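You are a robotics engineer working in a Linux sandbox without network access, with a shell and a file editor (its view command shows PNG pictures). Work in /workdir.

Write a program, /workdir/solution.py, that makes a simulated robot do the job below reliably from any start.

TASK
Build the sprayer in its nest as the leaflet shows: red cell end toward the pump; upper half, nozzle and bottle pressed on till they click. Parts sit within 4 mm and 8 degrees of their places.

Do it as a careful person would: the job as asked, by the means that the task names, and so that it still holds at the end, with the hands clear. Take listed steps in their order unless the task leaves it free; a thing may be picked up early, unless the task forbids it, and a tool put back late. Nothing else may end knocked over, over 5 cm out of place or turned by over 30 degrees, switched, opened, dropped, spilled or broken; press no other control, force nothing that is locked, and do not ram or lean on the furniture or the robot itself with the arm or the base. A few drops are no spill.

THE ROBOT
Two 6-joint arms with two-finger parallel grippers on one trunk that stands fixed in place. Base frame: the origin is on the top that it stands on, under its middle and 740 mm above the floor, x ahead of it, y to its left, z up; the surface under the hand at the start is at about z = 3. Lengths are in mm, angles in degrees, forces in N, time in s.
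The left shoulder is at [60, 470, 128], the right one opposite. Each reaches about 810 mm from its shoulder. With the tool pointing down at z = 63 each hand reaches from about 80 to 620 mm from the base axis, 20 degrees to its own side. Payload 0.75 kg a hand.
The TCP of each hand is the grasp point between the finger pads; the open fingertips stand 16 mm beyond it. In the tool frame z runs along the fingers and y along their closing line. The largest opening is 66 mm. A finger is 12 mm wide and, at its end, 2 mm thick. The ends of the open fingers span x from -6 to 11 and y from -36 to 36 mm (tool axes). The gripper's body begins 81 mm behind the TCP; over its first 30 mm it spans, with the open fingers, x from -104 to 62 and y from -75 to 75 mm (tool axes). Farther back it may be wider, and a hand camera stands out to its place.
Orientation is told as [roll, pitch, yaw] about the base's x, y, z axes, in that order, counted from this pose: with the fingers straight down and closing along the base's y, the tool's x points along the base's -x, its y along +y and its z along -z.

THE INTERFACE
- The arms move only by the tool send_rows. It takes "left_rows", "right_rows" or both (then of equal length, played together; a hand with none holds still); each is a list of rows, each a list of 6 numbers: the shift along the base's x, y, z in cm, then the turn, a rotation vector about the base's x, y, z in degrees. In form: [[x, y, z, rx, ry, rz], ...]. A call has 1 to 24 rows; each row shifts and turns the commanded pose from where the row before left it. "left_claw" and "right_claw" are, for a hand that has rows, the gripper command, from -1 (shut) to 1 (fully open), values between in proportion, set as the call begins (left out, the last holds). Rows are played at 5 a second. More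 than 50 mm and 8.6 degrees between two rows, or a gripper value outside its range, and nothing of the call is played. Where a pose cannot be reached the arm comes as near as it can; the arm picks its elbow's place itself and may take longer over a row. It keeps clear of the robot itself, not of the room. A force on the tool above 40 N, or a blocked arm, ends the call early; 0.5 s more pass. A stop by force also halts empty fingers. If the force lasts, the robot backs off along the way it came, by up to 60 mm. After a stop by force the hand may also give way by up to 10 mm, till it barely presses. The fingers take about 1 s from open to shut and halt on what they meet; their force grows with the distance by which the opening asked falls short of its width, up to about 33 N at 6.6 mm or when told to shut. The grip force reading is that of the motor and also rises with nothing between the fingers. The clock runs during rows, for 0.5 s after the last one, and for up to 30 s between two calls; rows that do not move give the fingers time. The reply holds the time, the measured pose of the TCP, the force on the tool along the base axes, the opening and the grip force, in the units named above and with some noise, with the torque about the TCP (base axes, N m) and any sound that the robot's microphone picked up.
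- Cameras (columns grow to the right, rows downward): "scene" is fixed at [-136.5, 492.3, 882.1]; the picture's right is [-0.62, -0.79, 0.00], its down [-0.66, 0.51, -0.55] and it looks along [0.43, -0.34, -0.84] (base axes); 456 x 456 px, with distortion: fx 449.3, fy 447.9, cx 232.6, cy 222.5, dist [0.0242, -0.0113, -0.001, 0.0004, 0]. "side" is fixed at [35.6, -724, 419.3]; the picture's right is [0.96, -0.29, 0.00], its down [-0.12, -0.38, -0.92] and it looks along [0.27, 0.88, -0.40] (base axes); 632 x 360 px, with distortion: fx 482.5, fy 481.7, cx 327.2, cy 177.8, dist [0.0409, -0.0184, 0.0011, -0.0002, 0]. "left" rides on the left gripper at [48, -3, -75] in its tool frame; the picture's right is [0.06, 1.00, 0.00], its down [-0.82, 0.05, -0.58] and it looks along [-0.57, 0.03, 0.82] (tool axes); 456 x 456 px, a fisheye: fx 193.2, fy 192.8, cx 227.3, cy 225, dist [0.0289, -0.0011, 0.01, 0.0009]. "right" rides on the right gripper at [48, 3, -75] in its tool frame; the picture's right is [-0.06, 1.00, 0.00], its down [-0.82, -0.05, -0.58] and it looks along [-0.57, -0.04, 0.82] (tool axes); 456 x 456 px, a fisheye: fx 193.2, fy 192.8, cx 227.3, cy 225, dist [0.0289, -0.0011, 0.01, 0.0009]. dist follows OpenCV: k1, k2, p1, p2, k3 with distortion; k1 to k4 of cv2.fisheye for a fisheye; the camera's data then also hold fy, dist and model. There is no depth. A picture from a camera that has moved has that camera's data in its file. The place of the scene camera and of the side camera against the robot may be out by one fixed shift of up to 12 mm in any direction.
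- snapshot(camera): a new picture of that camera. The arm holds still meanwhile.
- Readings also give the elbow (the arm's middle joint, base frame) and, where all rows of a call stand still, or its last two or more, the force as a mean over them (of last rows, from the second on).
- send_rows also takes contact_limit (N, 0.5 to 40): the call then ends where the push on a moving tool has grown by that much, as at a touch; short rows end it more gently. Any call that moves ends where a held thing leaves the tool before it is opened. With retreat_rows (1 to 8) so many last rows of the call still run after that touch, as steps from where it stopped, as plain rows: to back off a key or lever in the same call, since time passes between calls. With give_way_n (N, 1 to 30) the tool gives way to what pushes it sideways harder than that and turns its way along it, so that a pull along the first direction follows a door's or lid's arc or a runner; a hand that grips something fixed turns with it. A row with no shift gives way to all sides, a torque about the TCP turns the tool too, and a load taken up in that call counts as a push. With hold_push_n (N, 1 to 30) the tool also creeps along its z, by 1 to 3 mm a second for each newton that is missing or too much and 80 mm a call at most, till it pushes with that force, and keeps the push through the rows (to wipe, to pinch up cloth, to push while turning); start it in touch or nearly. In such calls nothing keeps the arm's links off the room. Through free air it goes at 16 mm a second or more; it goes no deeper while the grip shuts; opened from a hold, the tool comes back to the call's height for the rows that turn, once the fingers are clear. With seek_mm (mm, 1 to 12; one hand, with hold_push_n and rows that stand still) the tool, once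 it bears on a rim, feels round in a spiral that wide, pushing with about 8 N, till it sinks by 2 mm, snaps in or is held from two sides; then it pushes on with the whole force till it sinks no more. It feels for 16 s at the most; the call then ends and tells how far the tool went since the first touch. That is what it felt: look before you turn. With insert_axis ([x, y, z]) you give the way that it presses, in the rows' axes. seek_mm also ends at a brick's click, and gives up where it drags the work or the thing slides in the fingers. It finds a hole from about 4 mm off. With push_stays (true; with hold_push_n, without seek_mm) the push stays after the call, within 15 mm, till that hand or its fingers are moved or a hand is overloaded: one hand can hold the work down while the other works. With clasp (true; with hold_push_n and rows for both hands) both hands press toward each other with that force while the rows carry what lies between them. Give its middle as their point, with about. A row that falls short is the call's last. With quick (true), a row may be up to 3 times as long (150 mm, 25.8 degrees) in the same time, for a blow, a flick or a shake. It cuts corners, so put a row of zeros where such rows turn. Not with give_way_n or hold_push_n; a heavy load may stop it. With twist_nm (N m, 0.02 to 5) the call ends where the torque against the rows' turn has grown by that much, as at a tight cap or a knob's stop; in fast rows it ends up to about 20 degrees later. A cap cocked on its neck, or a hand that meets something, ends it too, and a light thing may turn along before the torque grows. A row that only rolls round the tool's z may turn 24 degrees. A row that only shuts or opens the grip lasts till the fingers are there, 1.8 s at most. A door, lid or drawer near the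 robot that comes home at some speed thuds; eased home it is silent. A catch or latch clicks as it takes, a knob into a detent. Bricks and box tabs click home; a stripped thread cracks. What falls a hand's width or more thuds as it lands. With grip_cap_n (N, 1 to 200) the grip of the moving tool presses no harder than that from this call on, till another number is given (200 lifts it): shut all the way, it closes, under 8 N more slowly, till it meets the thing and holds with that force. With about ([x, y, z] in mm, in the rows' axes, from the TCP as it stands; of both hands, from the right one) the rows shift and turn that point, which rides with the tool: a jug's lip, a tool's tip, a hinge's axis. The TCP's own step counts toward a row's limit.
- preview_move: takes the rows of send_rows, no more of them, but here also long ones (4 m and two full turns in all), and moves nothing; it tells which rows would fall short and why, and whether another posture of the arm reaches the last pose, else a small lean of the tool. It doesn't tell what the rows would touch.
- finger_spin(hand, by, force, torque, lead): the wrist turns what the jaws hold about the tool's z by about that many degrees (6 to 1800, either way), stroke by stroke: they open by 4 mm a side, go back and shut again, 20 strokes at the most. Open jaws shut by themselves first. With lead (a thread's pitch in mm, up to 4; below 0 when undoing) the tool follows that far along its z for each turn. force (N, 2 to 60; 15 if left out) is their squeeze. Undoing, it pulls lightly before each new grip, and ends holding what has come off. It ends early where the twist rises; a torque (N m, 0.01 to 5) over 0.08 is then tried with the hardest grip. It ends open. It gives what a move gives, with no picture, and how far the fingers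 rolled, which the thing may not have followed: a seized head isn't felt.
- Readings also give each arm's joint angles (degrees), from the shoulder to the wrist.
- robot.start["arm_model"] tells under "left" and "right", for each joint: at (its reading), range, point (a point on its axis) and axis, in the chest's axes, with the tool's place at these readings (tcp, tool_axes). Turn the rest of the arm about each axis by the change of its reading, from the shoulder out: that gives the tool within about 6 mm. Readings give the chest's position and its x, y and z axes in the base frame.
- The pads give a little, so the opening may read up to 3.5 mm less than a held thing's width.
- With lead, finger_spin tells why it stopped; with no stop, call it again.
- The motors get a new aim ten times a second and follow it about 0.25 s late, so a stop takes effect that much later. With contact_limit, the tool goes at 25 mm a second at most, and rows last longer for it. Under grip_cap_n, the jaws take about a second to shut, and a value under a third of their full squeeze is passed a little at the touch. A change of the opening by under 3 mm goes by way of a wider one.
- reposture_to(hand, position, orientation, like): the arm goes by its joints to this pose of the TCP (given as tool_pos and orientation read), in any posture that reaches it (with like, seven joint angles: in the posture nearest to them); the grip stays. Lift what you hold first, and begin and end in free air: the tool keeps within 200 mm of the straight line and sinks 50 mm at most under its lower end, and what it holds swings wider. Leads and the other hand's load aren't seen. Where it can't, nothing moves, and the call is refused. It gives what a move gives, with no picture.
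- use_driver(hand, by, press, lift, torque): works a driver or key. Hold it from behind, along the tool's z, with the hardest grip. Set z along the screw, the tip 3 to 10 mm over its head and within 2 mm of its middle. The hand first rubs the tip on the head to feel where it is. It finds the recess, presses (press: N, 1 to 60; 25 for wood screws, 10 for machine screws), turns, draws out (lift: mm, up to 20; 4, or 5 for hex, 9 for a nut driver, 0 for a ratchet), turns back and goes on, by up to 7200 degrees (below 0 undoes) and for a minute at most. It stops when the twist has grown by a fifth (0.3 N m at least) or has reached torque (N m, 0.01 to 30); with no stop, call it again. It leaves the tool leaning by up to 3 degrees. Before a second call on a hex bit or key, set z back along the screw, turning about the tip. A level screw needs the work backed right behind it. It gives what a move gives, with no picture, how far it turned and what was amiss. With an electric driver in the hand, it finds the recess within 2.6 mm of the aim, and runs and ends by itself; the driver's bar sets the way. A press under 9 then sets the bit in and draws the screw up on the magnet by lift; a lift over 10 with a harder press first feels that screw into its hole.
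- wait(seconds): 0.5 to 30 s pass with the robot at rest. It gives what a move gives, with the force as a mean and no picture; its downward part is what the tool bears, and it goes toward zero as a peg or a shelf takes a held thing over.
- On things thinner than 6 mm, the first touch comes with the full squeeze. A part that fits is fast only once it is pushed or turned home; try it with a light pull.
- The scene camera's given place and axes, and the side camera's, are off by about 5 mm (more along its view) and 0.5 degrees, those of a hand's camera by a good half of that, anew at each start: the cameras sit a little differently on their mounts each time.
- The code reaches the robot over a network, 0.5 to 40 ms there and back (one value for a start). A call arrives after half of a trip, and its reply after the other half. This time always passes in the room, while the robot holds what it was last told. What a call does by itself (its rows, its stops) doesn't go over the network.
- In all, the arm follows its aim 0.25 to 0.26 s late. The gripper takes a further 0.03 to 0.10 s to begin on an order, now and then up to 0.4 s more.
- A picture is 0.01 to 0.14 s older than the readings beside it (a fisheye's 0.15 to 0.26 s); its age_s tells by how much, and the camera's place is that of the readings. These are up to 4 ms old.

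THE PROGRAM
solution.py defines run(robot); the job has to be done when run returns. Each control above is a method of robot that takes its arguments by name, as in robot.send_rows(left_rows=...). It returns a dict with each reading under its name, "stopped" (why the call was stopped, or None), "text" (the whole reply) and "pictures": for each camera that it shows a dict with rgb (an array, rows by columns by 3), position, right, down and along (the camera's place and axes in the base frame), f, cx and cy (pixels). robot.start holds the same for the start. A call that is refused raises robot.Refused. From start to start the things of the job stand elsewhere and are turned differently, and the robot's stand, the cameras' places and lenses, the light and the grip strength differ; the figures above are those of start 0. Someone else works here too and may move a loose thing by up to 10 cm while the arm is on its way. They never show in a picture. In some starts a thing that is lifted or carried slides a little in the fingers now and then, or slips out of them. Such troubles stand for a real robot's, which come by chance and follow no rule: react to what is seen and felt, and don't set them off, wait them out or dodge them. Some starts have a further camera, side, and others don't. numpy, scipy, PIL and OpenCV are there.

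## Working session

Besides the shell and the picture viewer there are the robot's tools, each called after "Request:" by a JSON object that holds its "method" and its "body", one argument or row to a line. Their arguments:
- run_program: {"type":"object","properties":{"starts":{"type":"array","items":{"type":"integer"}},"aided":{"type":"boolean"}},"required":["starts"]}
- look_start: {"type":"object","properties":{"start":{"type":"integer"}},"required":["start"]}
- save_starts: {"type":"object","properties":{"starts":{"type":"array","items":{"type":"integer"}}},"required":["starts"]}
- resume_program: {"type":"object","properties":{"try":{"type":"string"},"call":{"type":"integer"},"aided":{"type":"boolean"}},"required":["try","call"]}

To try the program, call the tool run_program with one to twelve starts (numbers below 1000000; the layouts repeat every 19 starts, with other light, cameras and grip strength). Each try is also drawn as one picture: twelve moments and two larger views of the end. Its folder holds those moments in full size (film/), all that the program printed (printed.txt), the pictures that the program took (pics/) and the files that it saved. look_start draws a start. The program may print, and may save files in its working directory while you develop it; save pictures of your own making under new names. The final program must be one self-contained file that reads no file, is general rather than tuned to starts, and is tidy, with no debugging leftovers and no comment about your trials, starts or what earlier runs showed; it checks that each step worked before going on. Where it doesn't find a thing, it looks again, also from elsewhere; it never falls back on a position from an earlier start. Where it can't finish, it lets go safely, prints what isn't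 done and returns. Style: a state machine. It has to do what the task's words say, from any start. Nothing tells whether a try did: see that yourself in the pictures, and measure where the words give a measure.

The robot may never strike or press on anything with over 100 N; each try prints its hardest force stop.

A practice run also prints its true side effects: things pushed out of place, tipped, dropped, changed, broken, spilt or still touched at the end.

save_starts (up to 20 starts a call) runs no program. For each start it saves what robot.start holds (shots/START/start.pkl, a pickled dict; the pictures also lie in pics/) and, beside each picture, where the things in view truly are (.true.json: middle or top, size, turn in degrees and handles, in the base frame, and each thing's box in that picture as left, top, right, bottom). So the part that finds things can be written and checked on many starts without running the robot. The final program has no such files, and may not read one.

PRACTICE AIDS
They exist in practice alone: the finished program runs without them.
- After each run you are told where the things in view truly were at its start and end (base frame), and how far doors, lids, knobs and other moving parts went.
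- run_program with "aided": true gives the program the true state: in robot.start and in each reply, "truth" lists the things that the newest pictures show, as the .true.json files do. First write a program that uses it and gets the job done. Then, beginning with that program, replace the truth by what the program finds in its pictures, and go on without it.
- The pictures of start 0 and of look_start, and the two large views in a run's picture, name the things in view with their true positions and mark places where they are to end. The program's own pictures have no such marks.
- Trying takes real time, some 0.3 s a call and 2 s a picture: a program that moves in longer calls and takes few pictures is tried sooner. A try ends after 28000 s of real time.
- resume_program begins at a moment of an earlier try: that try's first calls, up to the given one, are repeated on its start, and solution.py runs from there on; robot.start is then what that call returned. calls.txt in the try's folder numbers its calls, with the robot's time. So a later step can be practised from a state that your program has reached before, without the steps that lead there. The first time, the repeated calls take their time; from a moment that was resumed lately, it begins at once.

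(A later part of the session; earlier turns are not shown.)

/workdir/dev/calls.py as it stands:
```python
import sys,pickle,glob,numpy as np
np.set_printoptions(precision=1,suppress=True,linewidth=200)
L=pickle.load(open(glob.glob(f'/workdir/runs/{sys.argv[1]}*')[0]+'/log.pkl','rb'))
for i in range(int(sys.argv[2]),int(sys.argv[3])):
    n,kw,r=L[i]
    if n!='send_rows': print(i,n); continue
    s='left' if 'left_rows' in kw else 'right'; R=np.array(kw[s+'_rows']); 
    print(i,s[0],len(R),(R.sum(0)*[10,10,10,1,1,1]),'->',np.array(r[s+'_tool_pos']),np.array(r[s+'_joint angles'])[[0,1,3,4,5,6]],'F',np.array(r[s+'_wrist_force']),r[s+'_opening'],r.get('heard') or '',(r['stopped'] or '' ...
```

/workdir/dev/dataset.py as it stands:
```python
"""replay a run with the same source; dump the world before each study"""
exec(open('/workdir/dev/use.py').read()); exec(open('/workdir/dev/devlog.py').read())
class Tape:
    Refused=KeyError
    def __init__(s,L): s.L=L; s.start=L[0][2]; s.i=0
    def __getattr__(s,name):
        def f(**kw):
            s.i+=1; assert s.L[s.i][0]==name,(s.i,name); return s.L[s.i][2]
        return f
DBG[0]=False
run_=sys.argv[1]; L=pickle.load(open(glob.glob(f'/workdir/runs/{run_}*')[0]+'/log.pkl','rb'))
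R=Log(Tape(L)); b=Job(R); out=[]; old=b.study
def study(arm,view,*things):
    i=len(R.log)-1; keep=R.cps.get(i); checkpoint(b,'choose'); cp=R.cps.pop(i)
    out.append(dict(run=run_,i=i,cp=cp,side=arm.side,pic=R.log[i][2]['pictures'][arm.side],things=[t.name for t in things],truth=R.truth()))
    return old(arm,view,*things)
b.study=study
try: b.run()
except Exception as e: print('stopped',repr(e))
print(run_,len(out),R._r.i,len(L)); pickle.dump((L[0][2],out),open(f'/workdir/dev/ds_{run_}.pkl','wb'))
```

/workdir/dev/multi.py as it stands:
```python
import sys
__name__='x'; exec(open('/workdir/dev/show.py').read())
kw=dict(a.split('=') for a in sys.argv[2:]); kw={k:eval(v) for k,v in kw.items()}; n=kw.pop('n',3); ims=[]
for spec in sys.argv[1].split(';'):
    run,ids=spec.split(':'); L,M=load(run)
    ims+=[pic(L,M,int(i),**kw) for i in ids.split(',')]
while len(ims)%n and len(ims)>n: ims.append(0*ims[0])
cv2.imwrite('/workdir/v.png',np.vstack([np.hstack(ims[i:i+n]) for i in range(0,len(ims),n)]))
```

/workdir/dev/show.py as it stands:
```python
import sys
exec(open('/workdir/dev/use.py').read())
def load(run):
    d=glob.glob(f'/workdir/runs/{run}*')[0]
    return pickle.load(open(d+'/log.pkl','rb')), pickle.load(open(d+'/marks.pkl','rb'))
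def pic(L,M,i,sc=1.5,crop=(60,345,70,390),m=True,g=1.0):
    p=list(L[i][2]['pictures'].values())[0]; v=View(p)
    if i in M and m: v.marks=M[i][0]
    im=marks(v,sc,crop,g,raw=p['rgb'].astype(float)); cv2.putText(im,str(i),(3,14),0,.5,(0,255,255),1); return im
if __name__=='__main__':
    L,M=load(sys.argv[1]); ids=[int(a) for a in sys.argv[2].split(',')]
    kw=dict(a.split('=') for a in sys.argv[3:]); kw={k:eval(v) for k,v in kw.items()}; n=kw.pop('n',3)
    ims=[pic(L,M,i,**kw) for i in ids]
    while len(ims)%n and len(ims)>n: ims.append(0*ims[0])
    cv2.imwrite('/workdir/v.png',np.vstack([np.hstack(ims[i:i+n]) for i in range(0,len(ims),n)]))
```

```bash
cd /workdir; cp -r src src_048; (for s in 61 57 49 53 60; do python dev/dataset.py 048_start$s; done) > /tmp/ds.log 2>&1 &
cd /workdir; awk '/STATE fetch muzzle/{on=1} on' runs/048_start61/dbg.txt | grep -v "guess\|STATE choose\|STATE release\|STATE recover" | cut -c1-150 | head -130
```

```text
STATE fetch muzzle plate call 200
   plan muzzle plate 0.3 right [ 0  0 11] 7 lean 0
   look 202 r nest 0.90/0.34 lower half 0.50/0.20 muzzle plate 1.00/1.00
   look 204 r nest 0.92/0.33 lower half 0.51/0.12 muzzle plate 1.00/0.98
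   settle 0 [ 1.  -0.3 -1.  -0.1  0.1 -0.1]
   settle 1 [ 0.3  0.3  0.1 -0.1  0.2  0.1]
   gripped muzzle plate 4.8 [-0.5  0.3  0.1 -0.3 -0.5 -0.1]
   look 210 r nest 0.93/0.32 lower half 0.26/0.16 muzzle plate 0.86/0.60
STATE slot muzzle plate call 210
   look 212 r nest 0.93/0.32 lower half 0.72/0.45 muzzle plate 0.58/0.60
   look 215 r nest 0.92/0.24 lower half 0.74/0.36 muzzle plate 0.72/0.61
   settle 4 [ 0.  -0.3 -0.2  0.6 -0.4 -0.5]
   touch 5.2 F 1.4 8.91 lag 1.3
   look 227 r nest 0.88/0.24 lower half 0.76/0.38 muzzle plate 0.74/0.61
   settle 8 [-0.1 -0.6 -0.4 -0.1 -0.2 -0.1]
   touch 5.6 F 1.5 7.86 lag 1.4
   widened muzzle plate 0 [0.66 0.61] [0.85 0.61]
   look 241 r nest 0.92/0.24 lower half 0.78/0.36 muzzle plate 0.85/0.61
   felt 1.97 -0.12
   offset muzzle plate [-0.6  1.4  3.   0.8 -0.  -0.4] T [294, -115, 30] 0 91 [12, 47]
   look 243 r nest 0.91/0.22 lower half 0.60/0.30 muzzle plate 0.82/0.62
   settle 2 [-0.1 -0.3  0.2  0.4 -0.2 -0. ]
   touch 6.5 F -0.6 7.18 lag 1.3
   look 252 r nest 0.94/0.21 lower half 0.80/0.35 muzzle plate 0.84/0.67
   felt 0.14 1.83
   offset muzzle plate [-0.4 -0.4  1.8 -0.3 -0.1  0.1] T [293, -118, 28] 1 90 [10, 45]
STATE check muzzle plate call 256
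   widened lower half 0 [0.55 0.51] [0.84 0.49]
   look 257 r nest 0.95/0.51 lower half 0.84/0.49 muzzle plate 0.66/1.00
   look 259 r nest 0.97/0.46 lower half 0.78/0.67 muzzle plate 0.96/1.00
   offset muzzle plate [-1.  -2.3  0.7 -0.   0.1 -0.3] T [293, -118, 28] 1 90 [10, 46]
STATE fetch switch panel call 259
   plan switch panel 3.1 right [ 0  0 11] 7 lean 20
   look 261 r nest 0.94/0.34 lower half 1.00/0.19 switch panel 1.00/1.00
   look 263 r nest 0.97/0.27 lower half 1.00/0.16 switch panel 0.98/1.00
   settle 1 [-1.1  0.5 -1.5  0.2  0.7  0.3]
   settle 0 [ 0.4  0.4 -0.3 -0.1 -0.1 -0.2]
   gripped switch panel 4.7 [ 1.1 -1.  -0.5 -0.   0.4  0.3]
   look 269 r nest 1.00/0.25 lower half 1.00/0.13 switch panel 0.97/0.53
STATE slot switch panel call 269
   look 271 r nest 0.99/0.27 lower half 0.88/0.29 switch panel 0.79/0.53
   look 274 r nest 0.96/0.24 lower half 0.89/0.22 switch panel 0.93/0.53
   settle 4 [-0.2 -0.6  0.7 -0.   0.2  0.1]
   touch 9.0 F 0.6 9.83 lag 1.5
   look 288 r nest 1.00/0.20 lower half 0.57/0.23 switch panel 0.83/0.53
   settle 9 [ 1.7 -0.8 -0.5  1.5  4.6  0.6]
   touch 10.4 F -0.9 11.06 lag 1.9
   look 309 r nest 0.96/0.17 lower half 0.19/0.24 switch panel 0.75/0.35
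   felt -2.18 -0.52
   offset switch panel [ 2.4  2.4 -2.2 -1.7 -5.8  0. ] T [295, 79, 25] -1 90 [6, 45]
   look 311 r nest 1.00/0.19 lower half 0.31/0.24 switch panel 0.95/0.53
   settle 9 [ 1.1 -0.1 -0.2  1.1  0.8  0.3]
   touch 4.5 F -1.6 8.14 lag 1.7
   look 329 r nest 1.00/0.18 lower half 0.82/0.25 switch panel 0.34/0.69
SETBACK the switch panel does not lie in the fingers as it should
STATE slot switch panel call 333
   widened lower half 0 [0.43 0.33] [0.92 0.34]
   look 335 r nest 0.91/0.24 lower half 0.92/0.34 switch panel 0.97/0.51
   look 338 r nest 0.98/0.21 lower half 0.92/0.20 switch panel 0.98/0.55
   settle 4 [-0.  -0.2 -0.4  0.5 -0.3  0.3]
   touch 10.0 F -1.4 7.0 lag 1.4
   look 352 r nest 0.96/0.21 lower half 0.17/0.26 switch panel 0.93/0.55
   settle 5 [-0.4  0.6  0.4  0.2  0.4  0. ]
   touch 8.6 F -0.3 6.36 lag 1.7
   look 364 r nest 0.95/0.19 lower half 0.13/0.28 switch panel 0.80/0.36
   felt -2.82 0.12
   offset switch panel [-0.4 -1.  -2.1 -0.2 -0.8 -0.4] T [292, 68, 25] 0 89 [7, 43]
STATE check switch panel call 368
   look 369 r nest 0.94/0.38 lower half 0.39/0.65 switch panel 0.83/0.60
   offset switch panel [-0.2 -1.5 -0.8 -0.   0.1 -0.1] T [293, 68, 25] 0 90 [8, 42]
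STATE inspect upper half call 369
   look 371 r nest 0.78/0.39 lower half 0.27/0.81 cell 0.65/1.00 pump 0.51/1.00 collar 0.16/0.98
   offset cell [ 0.  -2.2 -0.3  0.   0.6 -1.3] T [198, 46, 41] -90 10 [30, 52]
   widened collar 0 [0.06 1.  ] [0.85 0.98]
   look 373 r nest 0.80/0.45 lower half 0.53/0.70 pump 0.39/0.96 collar 0.85/0.98 muzzle plate 0.39/0.58
   offset collar [ 3.3 -7.8  4.7 -0.  -0.9  0.6] T [269, -92, 35] -90 80 [19, 50]
   widened muzzle plate 0 [0.03 0.29] [0.74 0.53]
   look 377 l nest 0.86/0.59 lower half 0.32/0.75 pump 0.60/0.96 collar 0.08/0.94 muzzle plate 0.74/0.53
   offset pump [ 0.1  2.   1.3 -0.  -0.1 -0.3] T [295, -38, 30] -90 10 [16, 44]
   offset muzzle plate [-2.7 -4.1  5.2  6.1  0.5  0.1] T [295, -133, 31] 0 90 [10, 52]
SETBACK the muzzle plate has left its seat
STATE find collar call 379
   look 383 r nest 0.81/0.52 lower half 0.47/0.81
STATE fetch collar call 383
   plan collar 0.2 right [0 0 7] 6 lean 3
   look 386 r nest 0.90/0.25 lower half 0.42/0.46 collar 0.76/1.00
   look 388 r nest 0.88/0.20 lower half 0.18/0.41 collar 0.76/1.00
   settle 0 [-0.  -0.4  1.5  0.   0.2  0.4]
   settle 0 [-0.1 -0.2  0.   0.1 -0.1  0.2]
   gripped collar 21.0 [-0.7 -0.4 -0.2 -0.1 -0.1 -0.3]
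   look 393 r nest 0.83/0.19 lower half 0.07/0.35 collar 0.78/0.52
STATE slot collar call 393
   look 396 r nest 0.80/0.30 lower half 0.20/0.29 collar 0.65/0.59
   look 399 r nest 0.94/0.29 lower half 0.03/0.33 collar 0.72/0.59
   settle 9 [ 0.2 -1.1 -0.6  0.7  1.6 -0.2]
   touch 5.1 F 2.0 8.67 lag 1.4
   look 416 r nest 0.88/0.29 lower half 0.18/0.31 collar 0.77/0.57
   settle 9 [-2.9  0.7 -0.3 -0.7 -3.1  0. ]
   touch 0.2 F 0.8 6.27 lag 1.0
   look 429 r nest 0.98/0.29 lower half 0.23/0.31 collar 0.76/0.58
   felt 7.04 -4.44
   offset collar [2.1 1.2 7.  0.  2.5 0.2] T [269, -83, 35] 89 91 [20, 50]
   look 431 r nest 0.95/0.29 lower half 0.21/0.30 collar 0.83/0.58
   settle 9 [ 1.3 -0.8  1.  -0.5 -2.3 -0.2]
   touch 3.9 F -1.5 7.0 lag 0.9
   look 447 r nest 0.99/0.28 lower half 0.64/0.33 collar 0.79/0.55
   felt 1.62 5.41
   offset collar [-1.  -0.5  2.3  0.   2.1  0.9] T [265, -81, 30] 89 89 [15, 45]
   look 449 r nest 0.96/0.28 lower half 0.67/0.31 collar 0.80/0.59
   settle 6 [ 0.1  0.1  1.4  0.6 -0.5 -0.1]
   touch 5.9 F -4.0 7.13 lag 1.2
   look 462 r nest 0.99/0.27 lower half 0.71/0.33 collar 0.68/0.53
   felt -0.7 2.31
   offset collar [-0.3 -0.  -0.  -0.   0.2  0.3] T [266, -80, 28] 88 88 [13, 43]
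STATE check collar call 466
   look 467 r nest 0.94/0.39 lower half 0.75/0.60 collar 0.86/0.97
   offset collar [ 0.5  0.3  0.2 -0.   0.4  0.5] T [266, -79, 28] 89 90 [14, 42]
STATE fetch muzzle plate call 467
   plan muzzle plate 0.1 right [ 0  0 11] 7 lean 1
   look 469 r nest 0.96/0.19 lower half 0.71/0.45 muzzle plate 0.05/1.00
SETBACK the muzzle plate is not where it was
STATE find muzzle plate call 471
   look 473 r nest 1.00/0.52 lower half 0.57/0.76
STATE fetch muzzle plate call 473
   plan muzzle plate 0.1 right [ 0  0 11] 7 lean 1
   look 475 r nest 0.87/0.19 lower half 0.75/0.43 muzzle plate 1.00/0.61
   look 477 r nest 0.91/0.15 lower half 0.77/0.32 muzzle plate 0.98/0.60
   settle 0 [ 0.8 -0.7 -1.2  0.1 -0.2  0. ]
   settle 0 [ 0.1 -0.3 -0.6  0.1 -0.1  0.1]
   gripped muzzle plate 4.4 [ 0.5  0.3 -0.8 -0.1  0.1  0. ]
```

```bash
cd /workdir; python dev/calls.py 048_start61 274 312 | cut -c1-200; python dev/multi.py "048_start61:274,288,309,329,352,369" sc=1.6 n=3 "crop=(60,345,70,390)"
```

```text
274 snapshot
275 r 2 [ 2.   4.4 21.5  2.8 -0.9 -0.3] -> [279.6 103.2  55.1] [  76.    57.8   31.9  -22.2   83.5 -104.5] F [ 4.8 17.5  1.1] 4.7  
276 r 2 [ -2.7  -5.9 -12.5  -2.    0.9   0.2] -> [278.4  99.   50.7] [  76.    57.8   32.7  -22.1   84.  -104.8] F [ 1.4  4.4 -0.6] 4.7  
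277 r 2 [ 0.6  3.2  0.4  1.  -0.2 -0. ] -> [278.1 100.3  50.6] [  76.    57.8   32.7  -22.    83.7 -104.6] F [ 0.9  0.1 -0.8] 4.7  
278 r 2 [ 1.2  0.3  0.5  0.1 -0.4  0.1] -> [279.1 102.3  51.1] [  76.1   57.8   32.7  -22.2   83.1 -104.4] F [1.8 6.6 0.6] 4.7  
279 r 3 [ -0.3  -1.3 -12.   -1.1   0.3  -0. ] -> [279.1 101.5  49.1] [  76.1   57.8   33.1  -22.2   82.9 -104.2] F [1.4 6.1 1.5] 4.7  
280 r 3 [-0.1 -0.3 -2.9 -0.3  0.1  0. ] -> [278.8 101.8  46.9] [  76.1   58.3   32.4  -22.1   83.3 -104.7] F [-0.4 -1.4  2.5] 4.7  
281 r 3 [-0.1 -0.3 -2.9 -0.3  0.1 -0. ] -> [278.4 101.1  42.3] [  76.1   58.4   33.3  -22.3   82.7 -104.3] F [ -2.6 -11.8  -0.5] 4.7  
282 r 3 [-0.1 -0.4 -2.9 -0.3  0.1  0. ] -> [278.1 101.3  42.3] [  76.2   58.4   33.2  -22.4   82.7 -104.1] F [ -2.6 -12.4  -0.2] 4.7  
283 r 3 [-0.1 -0.4 -2.9 -0.3  0.1 -0. ] -> [278.1 101.6  42.2] [  76.2   58.4   33.1  -22.5   82.7 -104.1] F [-1.8 -8.7  2. ] 4.7  
284 r 3 [-0.1 -0.4 -2.9 -0.3  0.1  0. ] -> [278.  101.6  42.2] [  76.3   58.5   33.1  -22.6   82.8 -104.1] F [-1.4 -4.5  5.7] 4.7  
285 r 3 [-0.1 -0.4 -2.9 -0.3  0.1 -0. ] -> [278.1 101.8  42.2] [  76.3   59.    32.1  -22.7   83.4 -104.3] F [ -2.3 -11.3   6.7] 4.7  
286 r 3 [-0.1 -0.4 -2.9 -0.3  0.1 -0. ] -> [278.  102.2  42.2] [  76.4   58.8   32.6  -22.9   82.9 -104.2] F [ -3.4 -10.5   8.2] 4.7  
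287 r 9 [  2.5 -13.5  38.9   2.7  -0.1  -0.1] -> [275.8  88.9  53. ] [  76.    52.    43.4  -22.2   78.4 -102.8] F [ 4.6 20.2 -1.8] 4.7  
288 snapshot
289 r 2 [ 5.2 -3.9 -1.8 -0.8 -1.6 -0.8] -> [276.3  88.   53.9] [  76.3   51.7   44.1  -23.6   78.1 -101.4] F [ 4.2 23.4 -1.3] 4.8  
290 r 2 [  2.5  -2.8 -19.   -2.2  -0.5   0.1] -> [277.8  87.8  53.9] [  76.4   51.8   44.3  -24.3   78.  -101.4] F [-0.1  6.7  2.3] 4.9  
291 r 2 [ 1.3  0.8  0.4  0.2 -0.4  0.2] -> [277.8  88.   52.5] [  76.5   52.2   43.9  -24.7   78.3 -101.5] F [-3.  -4.2  1. ] 4.9  
292 r 2 [ 1.2 -1.5  0.6 -0.2 -0.4 -0.5] -> [277.9  87.6  51.6] [  76.6   52.3   43.9  -25.2   78.3 -100.9] F [-1.2  3.7 -0.3] 4.9  
293 r 2 [ 1.4 -0.3  0.7 -0.2 -0.4  0.2] -> [278.   87.7  51.7] [  76.7   52.3   43.9  -25.5   78.3 -101. ] F [-2.1 -0.9 -0.4] 4.9  
294 r 2 [ 1.  -0.5  0.5 -0.1 -0.3  0. ] -> [277.7  87.8  52. ] [  76.9   52.3   44.   -26.    78.3 -100.8] F [0.3 8.4 1.5] 4.9  
295 r 2 [ 1.7 -0.5  0.9  0.1 -0.6 -0.6] -> [277.7  87.8  52. ] [  77.    52.3   44.1  -26.2   78.3 -100.7] F [ 0.  10.4  1.6] 4.9  
296 r 2 [ 0.9 -0.3  0.5 -0.  -0.3 -0.1] -> [277.6  88.2  52.7] [  77.1   52.3   44.1  -26.6   78.3 -100.6] F [-1.6  6.   0.6] 4.9  
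297 r 2 [ 1.4 -0.8  0.8 -0.1 -0.5 -0.2] -> [277.5  87.9  53.1] [  77.2   52.4   44.   -27.1   78.5 -100.1] F [-2.8  2.2 -0.4] 5.0  
298 r 2 [ 1.4 -0.7  0.2 -0.2 -0.5  0.1] -> [277.6  87.8  53.3] [  77.3   52.4   44.   -27.4   78.6 -100.1] F [-2.9  2.  -0.9] 5.0  
299 r 3 [-0.1 -0.3 -2.8 -0.3  0.1 -0. ] -> [278.   87.8  53.1] [  77.3   52.4   44.1  -27.5   78.4 -100.1] F [-1.1 12.5  3. ] 5.0  
300 r 3 [-0.1 -0.3 -2.8 -0.3  0.1  0. ] -> [278.2  88.   52.9] [  77.4   52.4   44.2  -27.7   78.3 -100.1] F [-0.7 11.1  3.5] 5.0  
301 r 3 [-0.1 -0.3 -2.8 -0.3  0.1  0. ] -> [278.8  88.2  50.9] [  77.4   53.    43.4  -27.8   78.9 -100.1] F [-3.4 -3.4  2.5] 5.4  
302 r 3 [-0.1 -0.4 -2.8 -0.3  0.1 -0. ] -> [278.8  88.2  50.5] [  77.4   53.1   43.3  -27.8   78.9 -100.1] F [-0.7 10.7  4.8] 5.2  
303 r 3 [-0.1 -0.4 -2.8 -0.3  0.1 -0. ] -> [279.6  88.3  48.8] [  77.4   53.2   43.6  -28.    78.6 -100.1] F [-0.3 10.6  5.4] 5.2  
304 r 3 [-0.1 -0.4 -2.8 -0.3  0.1  0. ] -> [279.6  88.3  48.4] [  77.4   53.2   43.6  -28.    78.5 -100.1] F [-0.1  8.7  6.7] 5.7  
305 r 3 [-0.1 -0.4 -2.8 -0.3  0.1 -0. ] -> [280.2  88.8  47.5] [  77.3   53.5   43.3  -28.2   78.6 -100.4] F [-3.5 -1.4  7.6] 5.5  
306 r 3 [-0.1 -0.4 -2.8 -0.3  0.1  0. ] -> [280.4  88.7  45.6] [  77.3   53.7   43.3  -28.3   78.5 -100.4] F [0.1 6.8 7.6] 5.5  
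307 r 3 [-0.1 -0.4 -2.8 -0.3  0.1 -0. ] -> [280.5  88.9  43.2] [  77.4   53.8   43.6  -28.5   78.1 -100.3] F [-1.6  3.4  7.7] 5.5  
308 r 3 [-0.1 -0.4 -2.8 -0.3  0.1  0. ] -> [280.5  89.   43.1] [  77.5   53.8   43.6  -28.7   78.  -100.2] F [ 0.7 17.5 12.9] 5.5  
309 snapshot
310 r 6 [-13.7   8.3  45.    4.7   4.2   2.1] -> [274.8  87.9  57. ] [  76.3   51.    44.9  -23.    77.8 -102.8] F [ 6.  26.2 -2.6] 5.5  
311 snapshot
```

```bash
cd /workdir && cat /tmp/ds.log | tail; ls dev; wc -l src/*; ls runs | tail -20
```

```text
allnest.py
arm0.py
armana.pkl
armana.py
ba.py
ba2.py
base.py
calls.py
dataset.py
det0.py
det1.py
det2.py
det3.py
det4.py
det5.py
det6.py
devlog.py
ds_044_start30.pkl
ds_044_start31.pkl
ds_044_start33.pkl
ds_044_start34.pkl
ds_044_start35.pkl
ds_044_start36.pkl
ds_044_start37.pkl
ds_046_start38.pkl
ds_046_start39.pkl
ds_046_start40.pkl
ds_046_start41.pkl
ds_046_start42.pkl
ds_046_start43.pkl
ds_046_start44.pkl
ds_046_start45.pkl
ds_046_start46.pkl
ds_046_start47.pkl
ds_046_start51.pkl
ds_046_start54.pkl
ed.py
ev.py
ev1.py
ev2.py
ev3.py
ev4.py
ev5.py
ev6.py
ev7.py
finger_ba.py
finger_fit.py
fric.pkl
fric.py
halves.pkl
halves.py
kin.py
lagfit.py
lg.py
mont.py
multi.py
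nest6.pkl
nest_ba.py
plantest.py
plot.py
pumps.py
replay.py
sagfit.py
show.py
small.pkl
small.py
stiff.py
sum.sh
t.py
tr.py
truth.pkl
undist.py
use.py
vis0.py
wall.py
  128 src/a_geom.py
   82 src/b_shapes.py
  266 src/c_vision.py
  239 src/d_arm.py
  110 src/e_parts.py
  408 src/f_cell.py
  503 src/g_job.py
 1736 total
046_start43
046_start44
046_start45
046_start46
046_start47
046_start51
046_start54
047_start40
048_start48
048_start49
048_start50
048_start52
048_start53
048_start55
048_start56
048_start57
048_start58
048_start59
048_start60
048_start61
```

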